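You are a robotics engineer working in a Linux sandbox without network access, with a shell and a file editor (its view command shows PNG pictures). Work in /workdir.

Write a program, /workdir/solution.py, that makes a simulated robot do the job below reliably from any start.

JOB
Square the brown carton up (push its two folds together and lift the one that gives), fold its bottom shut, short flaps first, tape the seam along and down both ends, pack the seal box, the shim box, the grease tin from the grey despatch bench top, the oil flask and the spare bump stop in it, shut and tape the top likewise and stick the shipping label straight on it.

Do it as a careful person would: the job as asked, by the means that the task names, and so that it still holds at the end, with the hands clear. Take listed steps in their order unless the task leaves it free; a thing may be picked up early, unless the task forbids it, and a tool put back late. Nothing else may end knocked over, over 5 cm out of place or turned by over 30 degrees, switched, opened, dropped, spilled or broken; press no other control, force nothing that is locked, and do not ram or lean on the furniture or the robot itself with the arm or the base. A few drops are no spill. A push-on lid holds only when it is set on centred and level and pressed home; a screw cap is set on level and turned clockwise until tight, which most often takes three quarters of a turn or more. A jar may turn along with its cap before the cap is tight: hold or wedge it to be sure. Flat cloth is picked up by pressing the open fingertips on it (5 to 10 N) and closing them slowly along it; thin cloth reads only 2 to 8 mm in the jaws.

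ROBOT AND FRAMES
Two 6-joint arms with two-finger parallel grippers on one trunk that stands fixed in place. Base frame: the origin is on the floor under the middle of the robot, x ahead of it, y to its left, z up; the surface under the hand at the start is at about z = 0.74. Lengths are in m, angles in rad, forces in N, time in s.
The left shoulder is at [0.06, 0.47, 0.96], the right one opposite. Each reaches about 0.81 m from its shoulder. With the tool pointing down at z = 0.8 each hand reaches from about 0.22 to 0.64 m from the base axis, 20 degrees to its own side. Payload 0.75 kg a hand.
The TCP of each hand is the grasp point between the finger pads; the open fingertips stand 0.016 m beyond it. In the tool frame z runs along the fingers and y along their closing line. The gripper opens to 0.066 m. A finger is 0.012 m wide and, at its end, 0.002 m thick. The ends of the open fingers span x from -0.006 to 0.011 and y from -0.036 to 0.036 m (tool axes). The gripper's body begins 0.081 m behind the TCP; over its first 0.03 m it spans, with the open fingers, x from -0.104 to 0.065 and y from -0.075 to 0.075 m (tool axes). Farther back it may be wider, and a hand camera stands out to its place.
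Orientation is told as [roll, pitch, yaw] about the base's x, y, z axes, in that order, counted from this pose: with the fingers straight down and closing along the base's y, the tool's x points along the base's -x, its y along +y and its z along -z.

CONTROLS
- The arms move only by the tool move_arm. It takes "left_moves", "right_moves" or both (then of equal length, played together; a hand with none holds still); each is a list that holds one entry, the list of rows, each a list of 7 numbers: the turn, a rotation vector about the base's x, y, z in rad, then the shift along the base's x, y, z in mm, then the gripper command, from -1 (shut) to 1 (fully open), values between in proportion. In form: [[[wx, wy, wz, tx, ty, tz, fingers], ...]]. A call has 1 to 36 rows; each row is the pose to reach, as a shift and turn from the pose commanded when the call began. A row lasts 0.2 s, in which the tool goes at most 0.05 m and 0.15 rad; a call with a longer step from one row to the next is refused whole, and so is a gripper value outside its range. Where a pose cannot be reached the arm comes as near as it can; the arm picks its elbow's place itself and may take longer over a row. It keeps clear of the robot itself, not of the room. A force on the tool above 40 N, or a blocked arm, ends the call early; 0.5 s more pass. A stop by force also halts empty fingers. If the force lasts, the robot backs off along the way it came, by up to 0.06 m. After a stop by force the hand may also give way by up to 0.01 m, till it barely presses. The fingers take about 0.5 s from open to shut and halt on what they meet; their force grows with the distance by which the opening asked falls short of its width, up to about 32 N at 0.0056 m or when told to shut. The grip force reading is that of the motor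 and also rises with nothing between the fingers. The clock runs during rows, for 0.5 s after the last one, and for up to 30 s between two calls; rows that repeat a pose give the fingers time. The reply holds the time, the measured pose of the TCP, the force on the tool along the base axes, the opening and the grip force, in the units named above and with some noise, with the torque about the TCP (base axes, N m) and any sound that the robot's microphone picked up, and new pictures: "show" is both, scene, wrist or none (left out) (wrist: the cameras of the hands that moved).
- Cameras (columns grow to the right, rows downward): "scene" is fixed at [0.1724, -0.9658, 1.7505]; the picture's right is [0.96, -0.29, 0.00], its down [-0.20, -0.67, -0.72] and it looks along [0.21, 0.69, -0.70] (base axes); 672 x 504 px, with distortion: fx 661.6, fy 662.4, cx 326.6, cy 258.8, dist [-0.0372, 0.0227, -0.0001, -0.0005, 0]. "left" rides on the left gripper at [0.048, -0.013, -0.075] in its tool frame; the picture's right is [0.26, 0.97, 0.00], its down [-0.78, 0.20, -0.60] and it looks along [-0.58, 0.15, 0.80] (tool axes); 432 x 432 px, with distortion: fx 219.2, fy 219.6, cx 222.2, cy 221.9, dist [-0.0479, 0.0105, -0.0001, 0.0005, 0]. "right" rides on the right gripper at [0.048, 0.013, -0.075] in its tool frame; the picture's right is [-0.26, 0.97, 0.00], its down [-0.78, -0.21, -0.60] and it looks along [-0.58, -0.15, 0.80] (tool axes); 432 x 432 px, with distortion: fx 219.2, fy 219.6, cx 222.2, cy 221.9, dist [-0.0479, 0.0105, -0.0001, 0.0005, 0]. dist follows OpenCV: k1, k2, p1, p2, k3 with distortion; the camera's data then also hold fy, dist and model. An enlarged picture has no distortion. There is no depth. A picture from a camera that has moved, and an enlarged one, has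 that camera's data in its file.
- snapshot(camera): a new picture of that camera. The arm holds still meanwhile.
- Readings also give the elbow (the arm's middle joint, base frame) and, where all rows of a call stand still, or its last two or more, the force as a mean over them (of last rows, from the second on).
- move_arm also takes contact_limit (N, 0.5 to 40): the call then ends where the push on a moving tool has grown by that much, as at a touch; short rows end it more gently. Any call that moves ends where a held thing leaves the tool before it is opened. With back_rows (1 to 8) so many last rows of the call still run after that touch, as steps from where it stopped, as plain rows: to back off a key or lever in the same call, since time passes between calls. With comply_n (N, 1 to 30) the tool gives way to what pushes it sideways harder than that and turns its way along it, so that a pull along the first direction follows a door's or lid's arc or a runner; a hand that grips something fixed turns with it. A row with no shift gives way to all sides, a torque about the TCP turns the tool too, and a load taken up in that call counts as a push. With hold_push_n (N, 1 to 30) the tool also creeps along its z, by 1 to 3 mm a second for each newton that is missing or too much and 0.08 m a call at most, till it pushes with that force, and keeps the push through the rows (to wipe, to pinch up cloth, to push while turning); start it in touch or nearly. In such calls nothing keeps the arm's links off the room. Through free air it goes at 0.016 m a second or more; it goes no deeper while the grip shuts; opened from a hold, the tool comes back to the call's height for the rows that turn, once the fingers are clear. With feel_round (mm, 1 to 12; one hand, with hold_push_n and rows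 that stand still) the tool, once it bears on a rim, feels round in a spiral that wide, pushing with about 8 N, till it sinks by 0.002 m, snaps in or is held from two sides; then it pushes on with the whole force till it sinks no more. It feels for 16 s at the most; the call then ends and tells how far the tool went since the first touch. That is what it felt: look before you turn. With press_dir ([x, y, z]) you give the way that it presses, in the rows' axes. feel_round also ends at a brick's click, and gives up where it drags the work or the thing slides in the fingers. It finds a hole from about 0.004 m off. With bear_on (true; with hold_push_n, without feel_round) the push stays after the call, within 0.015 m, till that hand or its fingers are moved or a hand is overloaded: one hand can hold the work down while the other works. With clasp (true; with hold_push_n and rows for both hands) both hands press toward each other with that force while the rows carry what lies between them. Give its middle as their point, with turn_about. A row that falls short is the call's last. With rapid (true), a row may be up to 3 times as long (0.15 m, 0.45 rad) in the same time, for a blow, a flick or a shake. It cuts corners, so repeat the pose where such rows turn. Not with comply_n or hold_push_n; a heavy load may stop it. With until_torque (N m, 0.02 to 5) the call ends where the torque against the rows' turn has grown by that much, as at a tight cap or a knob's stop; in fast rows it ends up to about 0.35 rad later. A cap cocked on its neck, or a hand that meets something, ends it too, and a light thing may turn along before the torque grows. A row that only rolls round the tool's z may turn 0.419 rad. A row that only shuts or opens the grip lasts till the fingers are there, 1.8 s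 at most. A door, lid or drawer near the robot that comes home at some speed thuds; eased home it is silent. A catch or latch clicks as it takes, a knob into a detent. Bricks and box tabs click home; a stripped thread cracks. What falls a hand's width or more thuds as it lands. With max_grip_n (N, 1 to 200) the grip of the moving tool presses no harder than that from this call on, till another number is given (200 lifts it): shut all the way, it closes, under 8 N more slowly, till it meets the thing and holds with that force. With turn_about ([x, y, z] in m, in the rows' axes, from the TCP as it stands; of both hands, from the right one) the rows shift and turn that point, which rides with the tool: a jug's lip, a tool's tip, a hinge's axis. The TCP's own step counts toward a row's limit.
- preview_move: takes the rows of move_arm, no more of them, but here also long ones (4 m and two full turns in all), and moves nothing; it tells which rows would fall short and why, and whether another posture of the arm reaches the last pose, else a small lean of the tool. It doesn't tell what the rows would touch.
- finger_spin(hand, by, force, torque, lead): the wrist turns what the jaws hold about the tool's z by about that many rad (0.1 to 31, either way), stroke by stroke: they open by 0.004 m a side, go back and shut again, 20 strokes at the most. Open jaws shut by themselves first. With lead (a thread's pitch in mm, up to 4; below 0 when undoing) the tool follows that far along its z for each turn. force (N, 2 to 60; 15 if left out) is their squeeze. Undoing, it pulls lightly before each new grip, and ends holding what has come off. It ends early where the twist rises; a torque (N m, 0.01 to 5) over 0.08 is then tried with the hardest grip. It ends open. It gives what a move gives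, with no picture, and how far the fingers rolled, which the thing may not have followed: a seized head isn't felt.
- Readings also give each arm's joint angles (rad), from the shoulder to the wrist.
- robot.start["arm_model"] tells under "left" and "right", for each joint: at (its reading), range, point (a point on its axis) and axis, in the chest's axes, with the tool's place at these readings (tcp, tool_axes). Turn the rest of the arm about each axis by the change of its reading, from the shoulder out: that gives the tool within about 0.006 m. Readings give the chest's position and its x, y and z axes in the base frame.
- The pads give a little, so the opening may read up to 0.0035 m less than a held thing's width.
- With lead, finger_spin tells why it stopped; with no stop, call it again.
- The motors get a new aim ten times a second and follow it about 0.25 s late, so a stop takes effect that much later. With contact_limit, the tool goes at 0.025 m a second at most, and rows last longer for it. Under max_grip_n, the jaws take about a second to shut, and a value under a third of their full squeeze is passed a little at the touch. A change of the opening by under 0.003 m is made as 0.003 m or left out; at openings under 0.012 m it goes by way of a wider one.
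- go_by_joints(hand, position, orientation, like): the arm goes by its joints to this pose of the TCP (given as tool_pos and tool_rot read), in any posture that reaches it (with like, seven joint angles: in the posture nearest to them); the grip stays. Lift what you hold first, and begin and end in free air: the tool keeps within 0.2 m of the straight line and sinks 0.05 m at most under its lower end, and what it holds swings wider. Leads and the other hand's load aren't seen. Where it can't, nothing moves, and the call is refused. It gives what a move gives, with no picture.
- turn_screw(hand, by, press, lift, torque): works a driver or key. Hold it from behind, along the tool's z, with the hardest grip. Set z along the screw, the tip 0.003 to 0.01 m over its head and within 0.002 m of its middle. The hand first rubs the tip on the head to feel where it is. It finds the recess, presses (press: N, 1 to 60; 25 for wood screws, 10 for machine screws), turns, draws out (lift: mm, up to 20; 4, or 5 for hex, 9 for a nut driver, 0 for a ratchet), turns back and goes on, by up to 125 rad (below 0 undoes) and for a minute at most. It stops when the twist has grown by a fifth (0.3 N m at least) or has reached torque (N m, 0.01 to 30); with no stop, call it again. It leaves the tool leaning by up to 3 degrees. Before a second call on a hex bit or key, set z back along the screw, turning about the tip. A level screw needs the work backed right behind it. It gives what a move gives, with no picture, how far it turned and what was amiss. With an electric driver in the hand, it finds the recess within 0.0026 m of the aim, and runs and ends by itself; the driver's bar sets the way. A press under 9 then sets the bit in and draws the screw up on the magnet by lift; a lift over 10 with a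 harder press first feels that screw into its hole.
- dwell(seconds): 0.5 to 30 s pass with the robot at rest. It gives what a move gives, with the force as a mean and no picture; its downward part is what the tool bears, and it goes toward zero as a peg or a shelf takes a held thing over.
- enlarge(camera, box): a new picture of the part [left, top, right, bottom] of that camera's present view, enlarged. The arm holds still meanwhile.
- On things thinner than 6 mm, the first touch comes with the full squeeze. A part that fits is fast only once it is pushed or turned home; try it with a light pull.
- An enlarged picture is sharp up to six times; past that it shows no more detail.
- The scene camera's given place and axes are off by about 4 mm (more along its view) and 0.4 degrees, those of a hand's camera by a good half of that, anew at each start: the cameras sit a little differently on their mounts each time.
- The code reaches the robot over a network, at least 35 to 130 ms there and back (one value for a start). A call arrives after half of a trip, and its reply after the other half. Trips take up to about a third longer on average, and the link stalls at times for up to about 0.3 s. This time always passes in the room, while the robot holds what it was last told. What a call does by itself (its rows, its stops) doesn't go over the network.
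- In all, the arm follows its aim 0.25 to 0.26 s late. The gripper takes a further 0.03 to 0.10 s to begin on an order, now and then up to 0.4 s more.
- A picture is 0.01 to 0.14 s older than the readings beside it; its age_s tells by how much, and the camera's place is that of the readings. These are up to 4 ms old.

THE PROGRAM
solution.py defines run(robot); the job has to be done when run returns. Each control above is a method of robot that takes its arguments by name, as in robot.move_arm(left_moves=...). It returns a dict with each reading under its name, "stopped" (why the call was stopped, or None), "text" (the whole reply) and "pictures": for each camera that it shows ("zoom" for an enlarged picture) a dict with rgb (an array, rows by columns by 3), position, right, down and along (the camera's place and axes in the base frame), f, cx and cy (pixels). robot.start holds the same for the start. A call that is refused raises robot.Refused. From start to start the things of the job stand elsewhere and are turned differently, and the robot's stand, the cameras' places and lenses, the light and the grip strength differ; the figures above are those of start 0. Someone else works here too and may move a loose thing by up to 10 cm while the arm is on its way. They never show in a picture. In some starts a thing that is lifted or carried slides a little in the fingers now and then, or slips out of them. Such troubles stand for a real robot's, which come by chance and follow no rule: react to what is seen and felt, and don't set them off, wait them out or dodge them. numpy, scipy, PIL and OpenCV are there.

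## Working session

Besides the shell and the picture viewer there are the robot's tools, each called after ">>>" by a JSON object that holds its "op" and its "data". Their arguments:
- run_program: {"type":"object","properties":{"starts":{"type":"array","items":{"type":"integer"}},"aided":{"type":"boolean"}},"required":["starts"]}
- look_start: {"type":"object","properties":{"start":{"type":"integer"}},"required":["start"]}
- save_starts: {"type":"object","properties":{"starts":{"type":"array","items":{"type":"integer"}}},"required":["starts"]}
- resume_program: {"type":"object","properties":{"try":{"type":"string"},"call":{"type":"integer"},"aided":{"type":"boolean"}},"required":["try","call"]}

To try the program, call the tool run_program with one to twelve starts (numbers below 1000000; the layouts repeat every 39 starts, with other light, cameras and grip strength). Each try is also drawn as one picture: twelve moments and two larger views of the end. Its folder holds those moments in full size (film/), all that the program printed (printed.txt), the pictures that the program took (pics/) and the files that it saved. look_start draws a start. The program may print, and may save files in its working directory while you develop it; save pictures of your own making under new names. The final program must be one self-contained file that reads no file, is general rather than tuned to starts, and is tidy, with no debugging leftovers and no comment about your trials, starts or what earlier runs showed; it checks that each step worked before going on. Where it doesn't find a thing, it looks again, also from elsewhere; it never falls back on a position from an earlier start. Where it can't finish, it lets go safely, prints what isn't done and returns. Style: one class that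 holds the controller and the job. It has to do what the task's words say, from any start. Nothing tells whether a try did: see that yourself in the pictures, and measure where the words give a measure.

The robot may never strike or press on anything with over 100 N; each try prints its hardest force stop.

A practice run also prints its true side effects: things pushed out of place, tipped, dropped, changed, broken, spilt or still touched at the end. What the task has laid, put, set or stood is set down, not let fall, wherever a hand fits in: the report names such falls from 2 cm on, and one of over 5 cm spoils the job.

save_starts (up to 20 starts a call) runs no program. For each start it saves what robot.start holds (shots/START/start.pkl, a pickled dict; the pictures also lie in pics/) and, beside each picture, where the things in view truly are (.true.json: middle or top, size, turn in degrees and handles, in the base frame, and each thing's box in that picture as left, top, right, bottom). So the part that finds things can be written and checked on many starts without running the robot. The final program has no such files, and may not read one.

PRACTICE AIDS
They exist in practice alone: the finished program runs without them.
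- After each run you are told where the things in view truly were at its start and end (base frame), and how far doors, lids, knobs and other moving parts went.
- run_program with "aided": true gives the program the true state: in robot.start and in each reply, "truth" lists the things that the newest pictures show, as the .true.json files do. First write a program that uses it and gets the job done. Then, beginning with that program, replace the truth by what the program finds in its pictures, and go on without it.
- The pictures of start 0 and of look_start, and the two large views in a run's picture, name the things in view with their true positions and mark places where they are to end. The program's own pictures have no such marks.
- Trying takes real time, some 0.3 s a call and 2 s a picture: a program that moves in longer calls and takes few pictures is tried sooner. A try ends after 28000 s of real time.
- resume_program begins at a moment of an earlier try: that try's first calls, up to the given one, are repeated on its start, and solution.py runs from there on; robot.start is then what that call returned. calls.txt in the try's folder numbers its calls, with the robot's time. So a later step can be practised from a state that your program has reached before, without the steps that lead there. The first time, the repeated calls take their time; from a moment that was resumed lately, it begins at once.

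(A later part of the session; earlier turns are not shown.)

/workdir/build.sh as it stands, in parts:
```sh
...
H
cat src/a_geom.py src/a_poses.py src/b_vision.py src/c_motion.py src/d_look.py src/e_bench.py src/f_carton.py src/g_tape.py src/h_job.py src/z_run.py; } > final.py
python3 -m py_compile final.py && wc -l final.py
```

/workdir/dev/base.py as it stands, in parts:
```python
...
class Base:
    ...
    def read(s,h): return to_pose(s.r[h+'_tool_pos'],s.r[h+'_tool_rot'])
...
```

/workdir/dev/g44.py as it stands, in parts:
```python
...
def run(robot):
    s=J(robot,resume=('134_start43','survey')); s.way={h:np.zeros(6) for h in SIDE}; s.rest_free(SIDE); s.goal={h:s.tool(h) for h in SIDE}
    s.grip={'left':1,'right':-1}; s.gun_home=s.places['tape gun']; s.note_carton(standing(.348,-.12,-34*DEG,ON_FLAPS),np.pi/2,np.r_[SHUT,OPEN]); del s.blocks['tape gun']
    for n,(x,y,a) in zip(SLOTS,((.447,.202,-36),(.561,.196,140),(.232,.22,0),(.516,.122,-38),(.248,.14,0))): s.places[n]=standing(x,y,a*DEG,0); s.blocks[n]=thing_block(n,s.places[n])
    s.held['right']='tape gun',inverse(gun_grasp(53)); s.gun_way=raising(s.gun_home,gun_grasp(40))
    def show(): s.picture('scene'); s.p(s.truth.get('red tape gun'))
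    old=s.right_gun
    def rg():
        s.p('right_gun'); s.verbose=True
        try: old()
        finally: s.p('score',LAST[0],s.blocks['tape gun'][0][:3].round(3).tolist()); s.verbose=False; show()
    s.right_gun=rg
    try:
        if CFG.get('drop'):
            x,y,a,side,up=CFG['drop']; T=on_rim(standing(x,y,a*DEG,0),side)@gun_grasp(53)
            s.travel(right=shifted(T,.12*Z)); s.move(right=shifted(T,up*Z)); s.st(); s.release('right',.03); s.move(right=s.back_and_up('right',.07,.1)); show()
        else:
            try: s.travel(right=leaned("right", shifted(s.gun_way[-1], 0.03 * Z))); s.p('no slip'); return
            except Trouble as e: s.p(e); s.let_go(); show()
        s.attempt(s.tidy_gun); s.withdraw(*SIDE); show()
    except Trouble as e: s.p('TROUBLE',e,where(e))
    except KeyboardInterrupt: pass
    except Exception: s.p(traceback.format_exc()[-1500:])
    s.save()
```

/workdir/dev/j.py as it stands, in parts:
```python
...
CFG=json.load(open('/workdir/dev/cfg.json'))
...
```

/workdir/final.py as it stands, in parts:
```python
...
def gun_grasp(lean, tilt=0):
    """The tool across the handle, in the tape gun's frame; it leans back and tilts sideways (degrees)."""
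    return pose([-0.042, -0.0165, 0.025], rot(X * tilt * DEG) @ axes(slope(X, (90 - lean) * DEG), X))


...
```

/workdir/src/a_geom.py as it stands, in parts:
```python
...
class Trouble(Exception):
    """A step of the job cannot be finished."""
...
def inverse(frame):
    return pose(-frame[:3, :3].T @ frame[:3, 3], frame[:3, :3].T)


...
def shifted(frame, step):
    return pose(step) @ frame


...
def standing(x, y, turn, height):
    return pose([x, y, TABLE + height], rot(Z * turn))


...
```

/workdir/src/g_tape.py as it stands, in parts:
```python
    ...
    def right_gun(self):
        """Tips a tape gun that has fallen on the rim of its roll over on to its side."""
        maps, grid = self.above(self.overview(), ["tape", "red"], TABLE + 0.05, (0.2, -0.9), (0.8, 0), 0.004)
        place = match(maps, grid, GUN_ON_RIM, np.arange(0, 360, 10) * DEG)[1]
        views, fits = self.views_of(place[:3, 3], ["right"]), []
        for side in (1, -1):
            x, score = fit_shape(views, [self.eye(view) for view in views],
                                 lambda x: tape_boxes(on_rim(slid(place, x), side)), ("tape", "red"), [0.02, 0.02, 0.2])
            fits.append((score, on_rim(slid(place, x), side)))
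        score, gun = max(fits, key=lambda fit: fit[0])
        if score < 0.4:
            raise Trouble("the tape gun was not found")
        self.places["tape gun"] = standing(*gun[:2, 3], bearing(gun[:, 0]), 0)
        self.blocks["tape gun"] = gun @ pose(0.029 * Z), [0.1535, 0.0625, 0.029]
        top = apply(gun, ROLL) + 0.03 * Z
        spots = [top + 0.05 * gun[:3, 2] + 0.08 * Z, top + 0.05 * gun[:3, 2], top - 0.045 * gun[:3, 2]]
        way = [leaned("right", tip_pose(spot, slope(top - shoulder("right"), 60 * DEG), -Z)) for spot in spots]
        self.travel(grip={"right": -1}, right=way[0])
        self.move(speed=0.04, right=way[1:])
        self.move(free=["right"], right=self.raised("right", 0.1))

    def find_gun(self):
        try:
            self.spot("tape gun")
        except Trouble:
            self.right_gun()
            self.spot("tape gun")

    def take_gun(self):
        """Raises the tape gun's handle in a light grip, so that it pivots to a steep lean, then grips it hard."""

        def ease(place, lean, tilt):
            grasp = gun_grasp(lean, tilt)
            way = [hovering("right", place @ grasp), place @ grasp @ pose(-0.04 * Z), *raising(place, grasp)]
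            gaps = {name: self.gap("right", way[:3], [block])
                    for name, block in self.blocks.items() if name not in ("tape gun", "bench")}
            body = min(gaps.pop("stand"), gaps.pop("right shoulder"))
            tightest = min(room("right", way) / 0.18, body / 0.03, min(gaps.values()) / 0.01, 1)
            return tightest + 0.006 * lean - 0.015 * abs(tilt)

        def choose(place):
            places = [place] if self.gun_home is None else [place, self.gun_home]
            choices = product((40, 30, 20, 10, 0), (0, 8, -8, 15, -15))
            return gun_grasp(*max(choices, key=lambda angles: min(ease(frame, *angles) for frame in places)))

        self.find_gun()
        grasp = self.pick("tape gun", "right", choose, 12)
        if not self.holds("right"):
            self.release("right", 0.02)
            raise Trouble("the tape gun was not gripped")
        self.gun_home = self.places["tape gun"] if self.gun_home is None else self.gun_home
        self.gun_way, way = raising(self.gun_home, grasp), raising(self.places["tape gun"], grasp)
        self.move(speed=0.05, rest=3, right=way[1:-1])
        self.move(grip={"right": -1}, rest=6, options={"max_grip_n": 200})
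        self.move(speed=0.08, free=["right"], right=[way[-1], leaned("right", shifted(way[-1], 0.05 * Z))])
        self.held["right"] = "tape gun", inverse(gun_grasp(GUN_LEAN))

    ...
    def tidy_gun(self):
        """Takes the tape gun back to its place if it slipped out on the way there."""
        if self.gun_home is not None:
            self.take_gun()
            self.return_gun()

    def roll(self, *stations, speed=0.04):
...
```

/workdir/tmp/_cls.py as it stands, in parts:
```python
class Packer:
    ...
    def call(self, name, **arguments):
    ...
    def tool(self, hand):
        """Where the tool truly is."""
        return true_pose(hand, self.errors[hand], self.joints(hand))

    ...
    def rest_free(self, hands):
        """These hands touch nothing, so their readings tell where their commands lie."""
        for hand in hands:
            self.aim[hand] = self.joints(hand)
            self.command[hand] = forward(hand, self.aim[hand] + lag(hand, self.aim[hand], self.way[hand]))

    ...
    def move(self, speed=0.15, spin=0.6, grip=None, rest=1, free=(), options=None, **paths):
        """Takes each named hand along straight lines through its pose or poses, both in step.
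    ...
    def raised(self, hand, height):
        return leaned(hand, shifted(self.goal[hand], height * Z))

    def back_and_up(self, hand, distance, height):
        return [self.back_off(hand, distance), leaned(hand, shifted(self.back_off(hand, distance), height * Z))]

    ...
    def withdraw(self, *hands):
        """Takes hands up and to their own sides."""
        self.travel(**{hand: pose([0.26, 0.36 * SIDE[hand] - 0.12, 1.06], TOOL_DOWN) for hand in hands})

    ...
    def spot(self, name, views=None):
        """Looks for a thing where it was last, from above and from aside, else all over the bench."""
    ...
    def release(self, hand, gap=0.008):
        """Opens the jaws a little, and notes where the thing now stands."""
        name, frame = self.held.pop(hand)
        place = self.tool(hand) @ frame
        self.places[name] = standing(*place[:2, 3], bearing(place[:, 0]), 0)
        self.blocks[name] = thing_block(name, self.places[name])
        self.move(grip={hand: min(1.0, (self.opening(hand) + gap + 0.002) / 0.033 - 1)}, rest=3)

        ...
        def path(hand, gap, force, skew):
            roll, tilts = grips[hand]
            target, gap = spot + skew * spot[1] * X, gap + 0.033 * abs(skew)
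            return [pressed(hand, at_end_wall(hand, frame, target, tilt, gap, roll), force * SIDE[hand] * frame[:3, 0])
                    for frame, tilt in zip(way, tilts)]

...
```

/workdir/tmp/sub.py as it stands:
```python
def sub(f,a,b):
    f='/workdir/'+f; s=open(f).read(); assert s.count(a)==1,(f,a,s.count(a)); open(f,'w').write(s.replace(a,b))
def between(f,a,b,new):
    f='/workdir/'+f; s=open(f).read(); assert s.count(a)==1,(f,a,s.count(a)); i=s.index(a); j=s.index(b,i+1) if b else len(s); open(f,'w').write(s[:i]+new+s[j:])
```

>>> {"op": "resume_program", "data": {"try": "125_start43", "call": 377, "aided": true}}

```text
start 43: the program ran to its end; ended at 693 s after 5 calls; force stops 1, the hardest at 46 N; side effects: w gun is still touched; picture: runs/138_start43/film.png
truly, at the start (base frame, m): brown carton middle [0.411, -0.306, 0.742], turned -100.0 degrees; seal box middle [0.334, 0.146, 0.756], turned 15.0 degrees; brown carton inside top [0.367, -0.298, 0.828], turned -100.0 degrees; shim box middle [0.26, -0.079, 0.751], turned 85.0 degrees; grease tin middle [0.344, -0.108, 0.753], turned -83.0 degrees; oil flask middle [0.389, -0.007, 0.755], turned 24.0 degrees; spare bump stop middle [0.441, 0.099, 0.76], turned 37.0 degrees; shipping label middle [0.525, -0.005, 0.815], turned -90.0 degrees; label feeder middle [0.551, -0.005, 0.777], turned -90.0 degrees; brown carton back wall middle [0.38, -0.473, 0.752], turned to 178.0 degrees (shut 90.0, open 0.0); brown carton back top flap middle [0.473, -0.49, 0.752], turned to 0.0 degrees (shut 90.0, open 0.0); brown carton right wall middle [0.374, -0.508, 0.745], turned to 2.0 degrees (shut 90.0, open 0.0); brown carton right top flap middle [0.463, -0.524, 0.745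], turned to -0.0 degrees (shut 90.0, open 0.0); brown carton back bottom flap middle [0.288, -0.457, 0.752], turned to 0.0 degrees (shut 90.0, open 0.0); brown carton left bottom flap middle [0.329, -0.256, 0.749], turned to 0.0 degrees (shut 90.0, open 0.0); brown carton right bottom flap middle [0.286, -0.492, 0.745], turned to -0.0 degrees (shut 90.0, open 0.0)
truly, at the end (base frame, m): brown carton middle [0.298, -0.19, 0.876], turned -33.0 degrees; seal box middle [0.447, 0.202, 0.756], turned -36.0 degrees; shim box middle [0.561, 0.196, 0.751], turned 140.0 degrees; grease tin middle [0.232, 0.22, 0.753], turned -163.0 degrees; oil flask middle [0.516, 0.122, 0.755], turned -38.0 degrees; spare bump stop middle [0.248, 0.14, 0.76], turned -44.0 degrees; shipping label middle [0.525, -0.005, 0.815], turned -90.0 degrees; red tape gun middle [0.46, -0.577, 0.812], turned -27.0 degrees; brown carton left wall middle [0.247, -0.052, 0.876], turned to 87.8 degrees (shut 90.0, open 0.0); brown carton left bottom flap middle [0.282, -0.078, 0.922], turned to 91.2 degrees (shut 90.0, open 0.0); leaflet middle [0.729, -0.37, 0.873], turned -90.0 degrees; brown carton back wall middle [0.399, -0.049, 0.876], turned to 92.2 degrees (shut 90.0, open 0.0); brown carton back bottom flap middle [0.375, -0.085, 0.927], turned to 90.4 degrees (shut 90.0, open 0.0); brown carton right wall middle [0.45, -0.187, 0.876], turned to 87.8 degrees (shut 90.0, open 0.0); brown carton right top flap middle [0.45, -0.187, 0.787], turned to -0.0 degrees (shut 90.0, open 0.0); brown carton front top flap middle [0.298, -0.19, 0.783], turned to 0.6 degrees (shut 90.0, open 0.0)
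truly, parts that move: brown carton back wall turns from 90 (shut) to 0 (open) degrees: 178 at the start, 92.2 to 178 on the way, 92.2 at the end; brown carton back top flap turns from 90 (shut) to 0 (open) degrees: 0 at the start, 0 to 1.1 on the way, 1.1 at the end; brown carton right wall turns from 90 (shut) to 0 (open) degrees: 2 at the start, 2 to 87.8 on the way, 87.8 at the end; brown carton right top flap turns from 90 (shut) to 0 (open) degrees: -0 at the start, -0 to -0 on the way, -0 at the end; brown carton back bottom flap turns from 90 (shut) to 0 (open) degrees: 0 at the start, 0 to 90.4 on the way, 90.4 at the end; brown carton left bottom flap turns from 90 (shut) to 0 (open) degrees: 0 at the start, 0 to 91.2 on the way, 91.2 at the end; brown carton right bottom flap turns from 90 (shut) to 0 (open) degrees: -0 at the start, -0 to -0 on the way, -0 at the end; brown carton left wall turns from 90 (shut) to 0 (open) degrees: 87.8 at the start, 87.8 to 87.8 on the way, 87.8 at the end
```

```bash
cd /workdir && cut -c1-330 runs/138_start43/log.txt
```

```text
[68 690]    0.8548 L [0.26  0.241 1.059] e[-1.  1.  0.] F[ 4 -3  0] o0.0659 R [ 0.428 -0.559  0.842] e[ 1.  3. 17.] F[-11  -1  35] o0.0220
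[68 690] L [0.26  0.241 1.059] e[-1.  1.  0.] F[ 4 -3  0] o0.0659 R [ 0.428 -0.559  0.842] e[ 1.  3. 17.] F[-11  -1  35] o0.0220
[69 692]   release 0.8546 L [0.259 0.241 1.059] e[-1.  1.  0.] F[ 3 -2  0] o0.0659 R [ 0.427 -0.559  0.842] e[ 1.  4. 17.] F[-12   0  37] o0.0544
[70 693] TROUBLE a move was stopped (stopped in row 3 (right hand): the force on the tool passed its limit at 46 N (the readings are from after the stop); the commanded pose is now the measured one) ['move', 'play']
```

```bash
cd /workdir && echo '{"fatal":1,"drop":[0.5,-0.6,330,1,0.058]}' > dev/cfg.json; sed -i "s/s.release('right',.03); s.move(right=s.back_and_up('right',.07,.1))/s.release('right',.045); s.move(speed=.24,right=[shifted(T,up*Z+.07*s.places['tape gun'][:3,1]*-side*-1*(1 if (T[:3,2]@s.places['tape gun'][:3,1])*side<0 else -1))]); s.move(right=s.raised('right',.12))/" dev/g44.py
```

```text
(no output)
```

>>> {"op": "resume_program", "data": {"try": "125_start43", "call": 377, "aided": true}}

```text
start 43: the program ran to its end; ended at 760 s after 57 calls; force stops 0; side effects: w gun on the floor; picture: runs/139_start43/film.png
truly, at the start (base frame, m): brown carton middle [0.411, -0.306, 0.742], turned -100.0 degrees; seal box middle [0.334, 0.146, 0.756], turned 15.0 degrees; brown carton inside top [0.367, -0.298, 0.828], turned -100.0 degrees; shim box middle [0.26, -0.079, 0.751], turned 85.0 degrees; grease tin middle [0.344, -0.108, 0.753], turned -83.0 degrees; oil flask middle [0.389, -0.007, 0.755], turned 24.0 degrees; spare bump stop middle [0.441, 0.099, 0.76], turned 37.0 degrees; shipping label middle [0.525, -0.005, 0.815], turned -90.0 degrees; label feeder middle [0.551, -0.005, 0.777], turned -90.0 degrees; brown carton back wall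 middle [0.38, -0.473, 0.752], turned to 178.0 degrees (shut 90.0, open 0.0); brown carton back top flap middle [0.473, -0.49, 0.752], turned to 0.0 degrees (shut 90.0, open 0.0); brown carton right wall middle [0.374, -0.508, 0.745], turned to 2.0 degrees (shut 90.0, open 0.0); brown carton right top flap middle [0.463, -0.524, 0.745], turned to -0.0 degrees (shut 90.0, open 0.0); brown carton back bottom flap middle [0.288, -0.457, 0.752], turned to 0.0 degrees (shut 90.0, open 0.0); brown carton left bottom flap middle [0.329, -0.256, 0.749], turned to 0.0 degrees (shut 90.0, open 0.0); brown carton right bottom flap middle [0.286, -0.492, 0.745], turned to -0.0 degrees (shut 90.0, open 0.0)
truly, at the end (base frame, m): brown carton middle [0.298, -0.19, 0.876], turned -33.0 degrees; seal box middle [0.447, 0.202, 0.756], turned -36.0 degrees; brown carton inside top [0.346, -0.118, 0.921], turned -33.0 degrees; shim box middle [0.561, 0.196, 0.751], turned 140.0 degrees; grease tin middle [0.232, 0.22, 0.753], turned -163.0 degrees; oil flask middle [0.516, 0.122, 0.755], turned -38.0 degrees; spare bump stop middle [0.248, 0.14, 0.76], turned -44.0 degrees; shipping label middle [0.525, -0.005, 0.815], turned -90.0 degrees; brown carton front bottom flap middle [0.322, -0.154, 0.927], turned to 90.3 degrees (shut 90.0, open 0.0); brown carton left bottom flap middle [0.282, -0.078, 0.922], turned to 91.2 degrees (shut 90.0, open 0.0); brown carton left wall middle [0.247, -0.052, 0.876], turned to 87.8 degrees (shut 90.0, open 0.0); brown carton right bottom flap middle [0.415, -0.162, 0.918], turned to 96.8 degrees (shut 90.0, open 0.0); brown carton back bottom flap middle [0.375, -0.085, 0.927], turned to 90.4 degrees (shut 90.0, open 0.0); brown carton front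 top flap middle [0.298, -0.19, 0.783], turned to 0.6 degrees (shut 90.0, open 0.0); brown carton right wall middle [0.45, -0.187, 0.876], turned to 87.8 degrees (shut 90.0, open 0.0); brown carton left top flap middle [0.247, -0.052, 0.787], turned to 0.0 degrees (shut 90.0, open 0.0)
truly, parts that move: brown carton back wall turns from 90 (shut) to 0 (open) degrees: 178 at the start, 92.2 to 178 on the way, 92.2 at the end; brown carton back top flap turns from 90 (shut) to 0 (open) degrees: 0 at the start, 0 to 1.1 on the way, 1.1 at the end; brown carton right wall turns from 90 (shut) to 0 (open) degrees: 2 at the start, 2 to 87.8 on the way, 87.8 at the end; brown carton right top flap turns from 90 (shut) to 0 (open) degrees: -0 at the start, -0 to -0 on the way, -0 at the end; brown carton back bottom flap turns from 90 (shut) to 0 (open) degrees: 0 at the start, 0 to 90.4 on the way, 90.4 at the end; brown carton left bottom flap turns from 90 (shut) to 0 (open) degrees: 0 at the start, 0 to 91.2 on the way, 91.2 at the end; brown carton right bottom flap turns from 90 (shut) to 0 (open) degrees: -0 at the start, -0 to 96.8 on the way, 96.8 at the end; brown carton left wall turns from 90 (shut) to 0 (open) degrees: 87.8 at the start, 87.8 to 87.8 on the way, 87.8 at the end
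```

```bash
cd /workdir && cut -c1-330 runs/139_start43/log.txt
```

```text
[68 690] L [0.26  0.241 1.059] e[-1.  1.  0.] F[ 4 -3  0] o0.0659 R [ 0.426 -0.563  0.849] e[-1. -0.  1.] F[-4 -1  2] o0.0220
[72 694] {'name': 'red tape gun', 'centre': [0.512, -0.476, 0.885], 'size': [0.307, 0.125, 0.058], 'yaw': 38.0, 'tilt': 85, 'foot_top_z': [0.728, 1.043], 'handles': [[0.474, -0.509, 0.966]]}
[73 701] text heard: thud, thud
[75 702] find tape gun NONE [0.512, -0.476, 0.885]
[78 705] find tape gun NONE [0.512, -0.476, 0.885]
[81 709] find tape gun NONE [0.512, -0.476, 0.885]
[99 732] find tape gun NONE [0.512, -0.476, 0.885]
[99 732] right_gun
[121 759] score -7.450752984410586e-05 [[0.863, 0.505, 0.0, 0.452], [-0.505, 0.863, 0.0, -0.607], [0.0, 0.0, 1.0, 0.74]]
[122 759] {'name': 'red tape gun', 'centre': [0.512, -0.476, 0.885], 'size': [0.307, 0.125, 0.058], 'yaw': 38.0, 'tilt': 85, 'foot_top_z': [0.728, 1.043], 'handles': [[0.474, -0.509, 0.966]]}
[122 759] RECOVER the tape gun was not found ['attempt', 'tidy_gun', 'take_gun', 'find_gun', 'right_gun']
[122 759] L [0.259 0.24  1.06 ] e[-1.  0. -0.] F[ 4 -4  3] o0.0659 R [ 0.182 -0.264  1.033] e[-1. -1. -0.] F[2 4 0] o0.0659
```

```bash
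cd /workdir && python3 - <<'E'
import re
t=open('dev/g44.py').read()
a=t.index("s.release('right',.045)"); b=t.index("show()\n        else")
t=t[:a]+"s.release('right',.045); G=T@inverse(gun_grasp(53)); s.move(speed=.06,right=[shifted(T,up*Z+.08*G[:3,2])]); s.move(right=s.raised('right',.12)); "+t[b:]
open('dev/g44.py','w').write(t)
E
echo '{"fatal":1,"drop":[0.5,-0.6,330,1,0.056]}' > dev/cfg.json
```

```text
(no output)
```

>>> {"op": "resume_program", "data": {"try": "125_start43", "call": 377, "aided": true}}

```text
start 43: the program ran to its end; ended at 764 s after 41 calls; force stops 0; side effects: none; picture: runs/140_start43/film.png
truly, at the start (base frame, m): brown carton middle [0.411, -0.306, 0.742], turned -100.0 degrees; seal box middle [0.334, 0.146, 0.756], turned 15.0 degrees; brown carton inside top [0.367, -0.298, 0.828], turned -100.0 degrees; shim box middle [0.26, -0.079, 0.751], turned 85.0 degrees; grease tin middle [0.344, -0.108, 0.753], turned -83.0 degrees; oil flask middle [0.389, -0.007, 0.755], turned 24.0 degrees; spare bump stop middle [0.441, 0.099, 0.76], turned 37.0 degrees; shipping label middle [0.525, -0.005, 0.815], turned -90.0 degrees; label feeder middle [0.551, -0.005, 0.777], turned -90.0 degrees; brown carton back wall middle [0.38, -0.473, 0.752], turned to 178.0 degrees (shut 90.0, open 0.0); brown carton back top flap middle [0.473, -0.49, 0.752], turned to 0.0 degrees (shut 90.0, open 0.0); brown carton right wall middle [0.374, -0.508, 0.745], turned to 2.0 degrees (shut 90.0, open 0.0); brown carton right top flap middle [0.463, -0.524, 0.745], turned to -0.0 degrees (shut 90.0, open 0.0); brown carton back bottom flap middle [0.288, -0.457, 0.752], turned to 0.0 degrees (shut 90.0, open 0.0);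 brown carton left bottom flap middle [0.329, -0.256, 0.749], turned to 0.0 degrees (shut 90.0, open 0.0); brown carton right bottom flap middle [0.286, -0.492, 0.745], turned to -0.0 degrees (shut 90.0, open 0.0)
truly, at the end (base frame, m): brown carton middle [0.298, -0.19, 0.876], turned -33.0 degrees; seal box middle [0.447, 0.202, 0.756], turned -36.0 degrees; shim box middle [0.561, 0.196, 0.751], turned 140.0 degrees; grease tin middle [0.232, 0.22, 0.753], turned -163.0 degrees; oil flask middle [0.516, 0.122, 0.755], turned -38.0 degrees; spare bump stop middle [0.248, 0.14, 0.76], turned -44.0 degrees; shipping label middle [0.525, -0.005, 0.815], turned -90.0 degrees; brown carton left wall middle [0.247, -0.052, 0.876], turned to 87.8 degrees (shut 90.0, open 0.0); brown carton left bottom flap middle [0.282, -0.078, 0.922], turned to 91.2 degrees (shut 90.0, open 0.0); brown carton front bottom flap middle [0.322, -0.154, 0.927], turned to 90.3 degrees (shut 90.0, open 0.0); brown carton back bottom flap middle [0.375, -0.085, 0.927], turned to 90.4 degrees (shut 90.0, open 0.0); brown carton back wall middle [0.399, -0.049, 0.876], turned to 92.2 degrees (shut 90.0, open 0.0); brown carton right bottom flap middle [0.415, -0.162, 0.918], turned to 96.8 degrees (shut 90.0, open 0.0); brown carton right wall middle [0.45, -0.187, 0.876], turned to 87.8 degrees (shut 90.0, open 0.0); red tape gun middle [0.397, -0.7, 0.769], turned 4.0 degrees; brown carton left top flap middle [0.247, -0.052, 0.787], turned to 0.0 degrees (shut 90.0, open 0.0)
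truly, parts that move: brown carton back wall turns from 90 (shut) to 0 (open) degrees: 178 at the start, 92.2 to 178 on the way, 92.2 at the end; brown carton back top flap turns from 90 (shut) to 0 (open) degrees: 0 at the start, 0 to 1.1 on the way, 1.1 at the end; brown carton right wall turns from 90 (shut) to 0 (open) degrees: 2 at the start, 2 to 87.8 on the way, 87.8 at the end; brown carton right top flap turns from 90 (shut) to 0 (open) degrees: -0 at the start, -0 to -0 on the way, -0 at the end; brown carton back bottom flap turns from 90 (shut) to 0 (open) degrees: 0 at the start, 0 to 90.4 on the way, 90.4 at the end; brown carton left bottom flap turns from 90 (shut) to 0 (open) degrees: 0 at the start, 0 to 91.2 on the way, 91.2 at the end; brown carton right bottom flap turns from 90 (shut) to 0 (open) degrees: -0 at the start, -0 to 96.8 on the way, 96.8 at the end; brown carton left wall turns from 90 (shut) to 0 (open) degrees: 87.8 at the start, 87.8 to 87.8 on the way, 87.8 at the end
```

```bash
cd /workdir && cut -c1-330 runs/140_start43/log.txt
```

```text
[68 690] L [0.26  0.241 1.059] e[-1.  1.  0.] F[ 4 -3  0] o0.0659 R [ 0.427 -0.562  0.847] e[0. 1. 1.] F[-4 -1  2] o0.0220
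[72 696] {'name': 'red tape gun', 'centre': [0.507, -0.512, 0.924], 'size': [0.307, 0.125, 0.058], 'yaw': -23.0, 'tilt': 114, 'foot_top_z': [0.811, 1.037], 'handles': [[0.433, -0.472, 0.968]]}
[76 704] find tape gun NONE [0.38, -0.51, 0.769]
[79 708] find tape gun NONE [0.38, -0.51, 0.769]
[82 711] find tape gun [ 0.383 -0.511] -106 err [ 3. -1.] -10 
[85 717] find tape gun [ 0.378 -0.513] -96 err [-2. -3.] 0 
[90 723] find tape gun [ 0.377 -0.512] -96 err [-3. -2.] 0 
[93 725] find tape gun [ 0.379 -0.512] -95 err [-1. -2.] 1 
[106 764] {'name': 'red tape gun', 'centre': [0.397, -0.7, 0.769], 'size': [0.307, 0.125, 0.058], 'yaw': 4.0, 'tilt': 0, 'foot_top_z': [0.74, 0.798], 'handles': [[0.305, -0.724, 0.769]]}
```

```bash
cd /workdir && python3 - <<'E'
t=open('dev/g44.py').read()
a=t.index("s.move(speed=.06,right=[shifted(T,up*Z+.08"); b=t.index("show()\n        else")
t=t[:a]+"d=(1000*.12*G[:3,2]).tolist(); s.call('move_arm',right_moves=[[[0,0,0,*d,1]]*3],rapid=True); s.rest_free(['right']); s.goal['right']=s.tool('right'); s.move(right=s.raised('right',.12)); "+t[b:]
open('dev/g44.py','w').write(t)
E
echo '{"fatal":1,"drop":[0.48,-0.55,330,-1,0.058]}' > dev/cfg.json
```

```text
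(no output)
```

>>> {"op": "resume_program", "data": {"try": "125_start43", "call": 377, "aided": true}}

```text
start 43: the program ran to its end; ended at 699 s after 7 calls; force stops 1, the hardest at 40 N; side effects: none; picture: runs/141_start43/film.png
truly, at the start (base frame, m): brown carton middle [0.411, -0.306, 0.742], turned -100.0 degrees; seal box middle [0.334, 0.146, 0.756], turned 15.0 degrees; brown carton inside top [0.367, -0.298, 0.828], turned -100.0 degrees; shim box middle [0.26, -0.079, 0.751], turned 85.0 degrees; grease tin middle [0.344, -0.108, 0.753], turned -83.0 degrees; oil flask middle [0.389, -0.007, 0.755], turned 24.0 degrees; spare bump stop middle [0.441, 0.099, 0.76], turned 37.0 degrees; shipping label middle [0.525, -0.005, 0.815], turned -90.0 degrees; label feeder middle [0.551, -0.005, 0.777], turned -90.0 degrees; brown carton back wall middle [0.38, -0.473, 0.752], turned to 178.0 degrees (shut 90.0, open 0.0); brown carton back top flap middle [0.473, -0.49, 0.752], turned to 0.0 degrees (shut 90.0, open 0.0); brown carton right wall middle [0.374, -0.508, 0.745], turned to 2.0 degrees (shut 90.0, open 0.0); brown carton right top flap middle [0.463, -0.524, 0.745], turned to -0.0 degrees (shut 90.0, open 0.0); brown carton back bottom flap middle [0.288, -0.457, 0.752], turned to 0.0 degrees (shut 90.0, open 0.0); brown carton left bottom flap middle [0.329, -0.256, 0.749], turned to 0.0 degrees (shut 90.0, open 0.0); brown carton right bottom flap middle [0.286, -0.492, 0.745], turned to -0.0 degrees (shut 90.0, open 0.0)
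truly, at the end (base frame, m): brown carton middle [0.298, -0.19, 0.876], turned -33.0 degrees; seal box middle [0.447, 0.202, 0.756], turned -36.0 degrees; brown carton inside top [0.346, -0.118, 0.921], turned -33.0 degrees; shim box middle [0.561, 0.196, 0.751], turned 140.0 degrees; grease tin middle [0.232, 0.22, 0.753], turned -163.0 degrees; oil flask middle [0.516, 0.122, 0.755], turned -38.0 degrees; spare bump stop middle [0.248, 0.14, 0.76], turned -44.0 degrees; shipping label middle [0.525, -0.005, 0.815], turned -90.0 degrees; red tape gun middle [0.401, -0.717, 0.798], turned -94.0 degrees; brown carton left wall middle [0.247, -0.052, 0.876], turned to 87.8 degrees (shut 90.0, open 0.0); brown carton left bottom flap middle [0.282, -0.078, 0.922], turned to 91.2 degrees (shut 90.0, open 0.0); brown carton back wall middle [0.399, -0.049, 0.876], turned to 92.2 degrees (shut 90.0, open 0.0); brown carton back bottom flap middle [0.375, -0.085, 0.927], turned to 90.4 degrees (shut 90.0, open 0.0); brown carton left top flap middle [0.247, -0.052, 0.787], turned to 0.0 degrees (shut 90.0, open 0.0); brown carton front bottom flap middle [0.322, -0.154, 0.927], turned to 90.3 degrees (shut 90.0, open 0.0); brown carton back top flap middle [0.398, -0.05, 0.783], turned to 1.1 degrees (shut 90.0, open 0.0)
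truly, parts that move: brown carton back wall turns from 90 (shut) to 0 (open) degrees: 178 at the start, 92.2 to 178 on the way, 92.2 at the end; brown carton back top flap turns from 90 (shut) to 0 (open) degrees: 0 at the start, 0 to 1.1 on the way, 1.1 at the end; brown carton right wall turns from 90 (shut) to 0 (open) degrees: 2 at the start, 2 to 87.8 on the way, 87.8 at the end; brown carton right top flap turns from 90 (shut) to 0 (open) degrees: -0 at the start, -0 to -0 on the way, -0 at the end; brown carton back bottom flap turns from 90 (shut) to 0 (open) degrees: 0 at the start, 0 to 90.4 on the way, 90.4 at the end; brown carton left bottom flap turns from 90 (shut) to 0 (open) degrees: 0 at the start, 0 to 91.2 on the way, 91.2 at the end; brown carton right bottom flap turns from 90 (shut) to 0 (open) degrees: -0 at the start, -0 to 96.8 on the way, 96.8 at the end; brown carton left wall turns from 90 (shut) to 0 (open) degrees: 87.8 at the start, 87.8 to 87.8 on the way, 87.8 at the end
```

```bash
cd /workdir && cut -c1-330 runs/141_start43/log.txt
```

```text
[69 694] L [0.259 0.241 1.058] e[-1.  1.  0.] F[ 3 -1  1] o0.0659 R [ 0.411 -0.506  0.841] e[-1.  0.  2.] F[0 2 4] o0.0234
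[72 699] TROUBLE a move was stopped (stopped in row 6 (right hand): the force on the tool passed its limit at 40 N (the readings are from after the stop); the commanded pose is now the measured one) ['move', 'play']
```

```bash
cd /workdir && tail -3 runs/141_start43/calls.txt; python3 - <<'E'
t=open('dev/g44.py').read()
t=t.replace("        if CFG.get('drop'):","        if CFG.get('free'):\n            del s.held['right']; s.grip['right']=1; s.st(); s.places['tape gun']=standing(.42,-.62,0,0); s.move(speed=.05,free=['right'],right=s.back_and_up('right',.02,.1)); show()\n        elif CFG.get('drop'):")
open('dev/g44.py','w').write(t)
E
echo '{"fatal":1,"free":1}' > dev/cfg.json
```

```text
382 695.8 s move_arm
383 697.0 s move_arm
384 699.2 s move_arm
```

View /workdir/runs/141_start43/film.png

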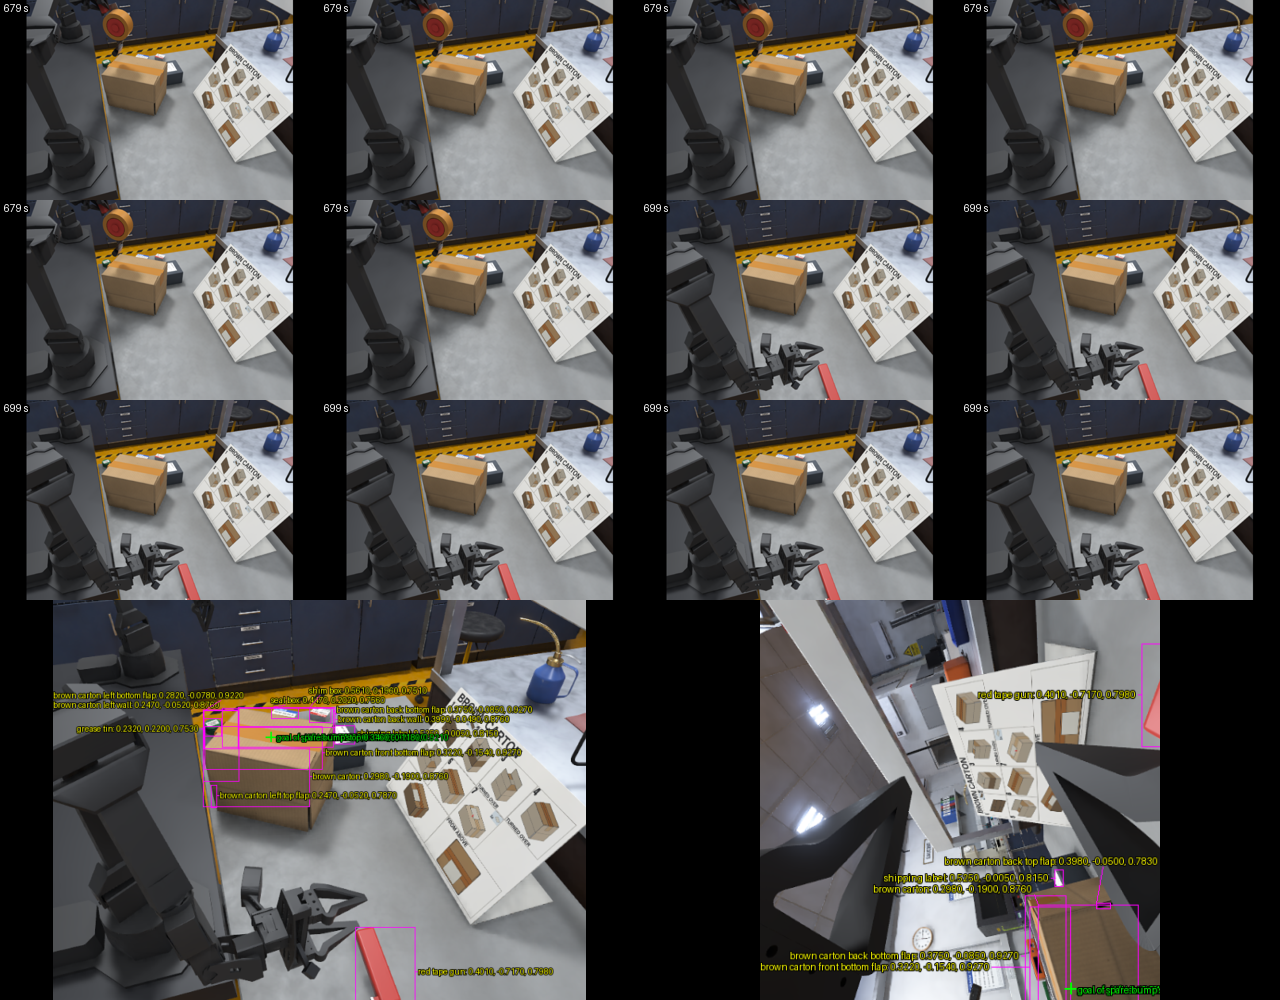

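```bash
cd /workdir && sed -i "s/s.move(speed=.05,free=\['right'\],right=s.back_and_up('right',.02,.1)); show()/s.move(speed=.05,free=['right'],right=shifted(s.goal['right'],np.array([.01,.03,.16]))); s.st(); s.withdraw('right'); show()/" dev/g44.py
```

```text
(no output)
```

>>> {"op": "resume_program", "data": {"try": "141_start43", "call": 384, "aided": true}}

```text
start 43: the program ran to its end; ended at 768 s after 48 calls; force stops 0; side effects: none; picture: runs/142_start43/film.png
truly, at the start (base frame, m): brown carton middle [0.411, -0.306, 0.742], turned -100.0 degrees; seal box middle [0.334, 0.146, 0.756], turned 15.0 degrees; brown carton inside top [0.367, -0.298, 0.828], turned -100.0 degrees; shim box middle [0.26, -0.079, 0.751], turned 85.0 degrees; grease tin middle [0.344, -0.108, 0.753], turned -83.0 degrees; oil flask middle [0.389, -0.007, 0.755], turned 24.0 degrees; spare bump stop middle [0.441, 0.099, 0.76], turned 37.0 degrees; shipping label middle [0.525, -0.005, 0.815], turned -90.0 degrees; label feeder middle [0.551, -0.005, 0.777], turned -90.0 degrees; brown carton back wall middle [0.38, -0.473, 0.752], turned to 178.0 degrees (shut 90.0, open 0.0); brown carton back top flap middle [0.473, -0.49, 0.752], turned to 0.0 degrees (shut 90.0, open 0.0); brown carton right wall middle [0.374, -0.508, 0.745], turned to 2.0 degrees (shut 90.0, open 0.0); brown carton right top flap middle [0.463, -0.524, 0.745], turned to -0.0 degrees (shut 90.0, open 0.0); brown carton back bottom flap middle [0.288, -0.457, 0.752], turned to 0.0 degrees (shut 90.0, open 0.0); brown carton left bottom flap middle [0.329, -0.256, 0.749], turned to 0.0 degrees (shut 90.0, open 0.0); brown carton right bottom flap middle [0.286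, -0.492, 0.745], turned to -0.0 degrees (shut 90.0, open 0.0)
truly, at the end (base frame, m): brown carton middle [0.298, -0.19, 0.876], turned -33.0 degrees; seal box middle [0.447, 0.202, 0.756], turned -36.0 degrees; brown carton inside top [0.346, -0.118, 0.921], turned -33.0 degrees; shim box middle [0.561, 0.196, 0.751], turned 140.0 degrees; grease tin middle [0.232, 0.22, 0.753], turned -163.0 degrees; oil flask middle [0.516, 0.122, 0.755], turned -38.0 degrees; spare bump stop middle [0.248, 0.14, 0.76], turned -44.0 degrees; shipping label middle [0.525, -0.005, 0.815], turned -90.0 degrees; brown carton right bottom flap middle [0.415, -0.162, 0.918], turned to 96.8 degrees (shut 90.0, open 0.0); brown carton front bottom flap middle [0.322, -0.154, 0.927], turned to 90.3 degrees (shut 90.0, open 0.0); brown carton right wall middle [0.45, -0.187, 0.876], turned to 87.8 degrees (shut 90.0, open 0.0); brown carton back bottom flap middle [0.375, -0.085, 0.927], turned to 90.4 degrees (shut 90.0, open 0.0); brown carton right top flap middle [0.45, -0.187, 0.787], turned to -0.0 degrees (shut 90.0, open 0.0); brown carton front top flap middle [0.298, -0.19, 0.783], turned to 0.6 degrees (shut 90.0, open 0.0); brown carton left bottom flap middle [0.282, -0.078, 0.922], turned to 91.2 degrees (shut 90.0, open 0.0); brown carton left wall middle [0.247, -0.052, 0.876], turned to 87.8 degrees (shut 90.0, open 0.0)
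truly, parts that move: brown carton back wall turns from 90 (shut) to 0 (open) degrees: 178 at the start, 92.2 to 178 on the way, 92.2 at the end; brown carton back top flap turns from 90 (shut) to 0 (open) degrees: 0 at the start, 0 to 1.1 on the way, 1.1 at the end; brown carton right wall turns from 90 (shut) to 0 (open) degrees: 2 at the start, 2 to 87.8 on the way, 87.8 at the end; brown carton right top flap turns from 90 (shut) to 0 (open) degrees: -0 at the start, -0 to -0 on the way, -0 at the end; brown carton back bottom flap turns from 90 (shut) to 0 (open) degrees: 0 at the start, 0 to 90.4 on the way, 90.4 at the end; brown carton left bottom flap turns from 90 (shut) to 0 (open) degrees: 0 at the start, 0 to 91.2 on the way, 91.2 at the end; brown carton right bottom flap turns from 90 (shut) to 0 (open) degrees: -0 at the start, -0 to 96.8 on the way, 96.8 at the end; brown carton left wall turns from 90 (shut) to 0 (open) degrees: 87.8 at the start, 87.8 to 87.8 on the way, 87.8 at the end
```

```bash
cd /workdir && cut -c1-330 runs/142_start43/log.txt
```

```text
[65 698] L [0.259 0.241 1.059] e[0. 0. 0.] F[ 2 -2  1] o0.0659 R [ 0.356 -0.613  0.964] e[0. 0. 0.] F[ 0 -2 -8] o0.0659
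[66 702] L [0.259 0.241 1.059] e[-0.  0.  0.] F[ 2 -2  0] o0.0659 R [ 0.366 -0.583  1.127] e[0. 0. 3.] F[ 0 -1 -5] o0.0659
[68 710] {'name': 'red tape gun', 'centre': [0.341, -0.742, 0.827], 'size': [0.307, 0.125, 0.058], 'yaw': -101.0, 'tilt': 90, 'foot_top_z': [0.671, 0.983], 'handles': [[0.35, -0.693, 0.908]]}
[71 713] find tape gun NONE [0.341, -0.742, 0.827]
[74 717] find tape gun [ 0.379 -0.639] 68 err [ 38. 103.] -11 tilt 90
[75 721]   travel 0.9918 L [0.259 0.241 1.059] e[-0.  0.  1.] F[ 2 -1  1] o0.0659 R [ 0.366 -0.736  0.86 ] e[ 9.  2. 27.] F[-5  4 39] o0.0659
[77 722] find tape gun NONE [0.351, -0.685, 0.807]
[80 726] find tape gun NONE [0.359, -0.647, 0.789]
[83 730] find tape gun NONE [0.359, -0.647, 0.789]
[86 734] find tape gun NONE [0.359, -0.647, 0.789]
[104 757] find tape gun [ 0.378 -0.472] 81 err [ 19. 175.] 2 tilt 90
[107 760] find tape gun NONE [0.359, -0.647, 0.789]
[110 764] find tape gun NONE [0.359, -0.647, 0.789]
[113 768] find tape gun NONE [0.359, -0.647, 0.789]
[113 768] RECOVER the tape gun was not found ['tidy_gun', 'take_gun', 'pick', 'unmoved', 'spot']
[113 768] L [0.26 0.24 1.06] e[-0.  0.  0.] F[ 3 -3  1] o0.0659 R [ 0.371 -0.381  1.016] e[-0. -0.  0.] F[ 1 -1 -4] o0.0659
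```

```bash
cd /workdir && tail -1 runs/142_start43/calls.txt; python3 - <<'E'
import sys; sys.path.insert(0,'tmp')
from sub import *
between('src/g_tape.py','    def find_gun(self):','    def take_gun(self):','')
sub('src/g_tape.py','''        self.find_gun()
''','''        if self.gun_home is not None:
            self.right_gun()
        self.spot("tape gun")
''')
sub('src/g_tape.py','''        if score < 0.4:
            raise Trouble("the tape gun was not found")
''','''        if score < 0.6:
            return
''')
sub('src/g_tape.py','''"""Tips a tape gun that has fallen on the rim of its roll over on to its side."""''','''"""Looks whether the tape gun has fallen on the rim of its roll, and if so tips it over on to its side."""''')
t=open('dev/g44.py').read()
t=t.replace("s.move(speed=.05,free=['right'],right=shifted(s.goal['right'],np.array([.01,.03,.16]))); s.st(); s.withdraw('right'); show()","show()")
t=t.replace("    old=s.right_gun\n","    old=s.right_gun; import lab; f0=lab.fit_shape\n    def fs(*a):\n        r=f0(*a); s.p('fit',r); return r\n    lab.fit_shape=fs\n")
open('dev/g44.py','w').write(t)
E
```

```text
432 767.6 s snapshot
```

>>> {"op": "resume_program", "data": {"try": "142_start43", "call": 432, "aided": true}}

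```text
start 43: the program ran to its end; ended at 794 s after 23 calls; force stops 0; side effects: none; picture: runs/143_start43/film.png
truly, at the start (base frame, m): brown carton middle [0.411, -0.306, 0.742], turned -100.0 degrees; seal box middle [0.334, 0.146, 0.756], turned 15.0 degrees; brown carton inside top [0.367, -0.298, 0.828], turned -100.0 degrees; shim box middle [0.26, -0.079, 0.751], turned 85.0 degrees; grease tin middle [0.344, -0.108, 0.753], turned -83.0 degrees; oil flask middle [0.389, -0.007, 0.755], turned 24.0 degrees; spare bump stop middle [0.441, 0.099, 0.76], turned 37.0 degrees; shipping label middle [0.525, -0.005, 0.815], turned -90.0 degrees; label feeder middle [0.551, -0.005, 0.777], turned -90.0 degrees; brown carton back wall middle [0.38, -0.473, 0.752], turned to 178.0 degrees (shut 90.0, open 0.0); brown carton back top flap middle [0.473, -0.49, 0.752], turned to 0.0 degrees (shut 90.0, open 0.0); brown carton right wall middle [0.374, -0.508, 0.745], turned to 2.0 degrees (shut 90.0, open 0.0); brown carton right top flap middle [0.463, -0.524, 0.745], turned to -0.0 degrees (shut 90.0, open 0.0); brown carton back bottom flap middle [0.288, -0.457, 0.752], turned to 0.0 degrees (shut 90.0, open 0.0); brown carton left bottom flap middle [0.329, -0.256, 0.749], turned to 0.0 degrees (shut 90.0, open 0.0); brown carton right bottom flap middle [0.286, -0.492, 0.745], turned to -0.0 degrees (shut 90.0, open 0.0)
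truly, at the end (base frame, m): brown carton middle [0.298, -0.19, 0.876], turned -33.0 degrees; seal box middle [0.447, 0.202, 0.756], turned -36.0 degrees; brown carton inside top [0.346, -0.118, 0.921], turned -33.0 degrees; shim box middle [0.561, 0.196, 0.751], turned 140.0 degrees; grease tin middle [0.232, 0.22, 0.753], turned -163.0 degrees; oil flask middle [0.516, 0.122, 0.755], turned -38.0 degrees; spare bump stop middle [0.248, 0.14, 0.76], turned -44.0 degrees; shipping label middle [0.525, -0.005, 0.815], turned -90.0 degrees; red tape gun middle [0.359, -0.647, 0.789], turned -101.0 degrees; brown carton left wall middle [0.247, -0.052, 0.876], turned to 87.8 degrees (shut 90.0, open 0.0); brown carton left bottom flap middle [0.282, -0.078, 0.922], turned to 91.2 degrees (shut 90.0, open 0.0); brown carton back bottom flap middle [0.375, -0.085, 0.927], turned to 90.4 degrees (shut 90.0, open 0.0); brown carton back wall middle [0.399, -0.049, 0.876], turned to 92.2 degrees (shut 90.0, open 0.0); brown carton left top flap middle [0.247, -0.052, 0.787], turned to 0.0 degrees (shut 90.0, open 0.0); brown carton front bottom flap middle [0.322, -0.154, 0.927], turned to 90.3 degrees (shut 90.0, open 0.0)
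truly, parts that move: brown carton back wall turns from 90 (shut) to 0 (open) degrees: 178 at the start, 92.2 to 178 on the way, 92.2 at the end; brown carton back top flap turns from 90 (shut) to 0 (open) degrees: 0 at the start, 0 to 1.1 on the way, 1.1 at the end; brown carton right wall turns from 90 (shut) to 0 (open) degrees: 2 at the start, 2 to 87.8 on the way, 87.8 at the end; brown carton right top flap turns from 90 (shut) to 0 (open) degrees: -0 at the start, -0 to -0 on the way, -0 at the end; brown carton back bottom flap turns from 90 (shut) to 0 (open) degrees: 0 at the start, 0 to 90.4 on the way, 90.4 at the end; brown carton left bottom flap turns from 90 (shut) to 0 (open) degrees: 0 at the start, 0 to 91.2 on the way, 91.2 at the end; brown carton right bottom flap turns from 90 (shut) to 0 (open) degrees: -0 at the start, -0 to 96.8 on the way, 96.8 at the end; brown carton left wall turns from 90 (shut) to 0 (open) degrees: 87.8 at the start, 87.8 to 87.8 on the way, 87.8 at the end
```

```bash
cd /workdir && cut -c1-260 runs/143_start43/log.txt
```

```text
[65 768] L [0.259 0.24  1.06 ] e[0. 0. 0.] F[ 3 -2  2] o0.0659 R [ 0.371 -0.381  1.016] e[0. 0. 0.] F[ 1  1 -3] o0.0659
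[66 768] {'name': 'red tape gun', 'centre': [0.398, -0.698, 0.769], 'size': [0.307, 0.125, 0.058], 'yaw': 5.0, 'tilt': 0, 'foot_top_z': [0.74, 0.798], 'handles': [[0.307, -0.723, 0.769]]}
[66 768] right_gun
[88 794] fit (array([-0.001,  0.002, -0.05 ]), np.float64(0.4882246888811641))
[88 794] fit (array([-0.006,  0.004,  0.017]), np.float64(0.30792941569444554))
[88 794] Traceback (most recent call last):
  File "/workdir/dev/g44.py", line 26, in run
    s.attempt(s.tidy_gun); s.withdraw(*SIDE); show()
    ~~~~~~~~~^^^^^^^^^^^^
  File "/workdir/tmp/_cls.py", line 1311, in attempt
    return step(*arguments)
  File "/workdir/tmp/_cls.py", line 1068, in tidy_gun
    self.take_gun()
    ~~~~~~~~~~~~~^^
  File "/workdir/tmp/_cls.py", line 1027, in take_gun
    self.right_gun()
    ~~~~~~~~~~~~~~^^
  File "/workdir/dev/g44.py", line 15, in rg
    finally: s.p('score',LAST[0],s.blocks['tape gun'][0][:3].round(3).tolist()); s.verbose=False; show()
                                 ~~~~~~~~^^^^^^^^^^^^
KeyError: 'tape gun'
```

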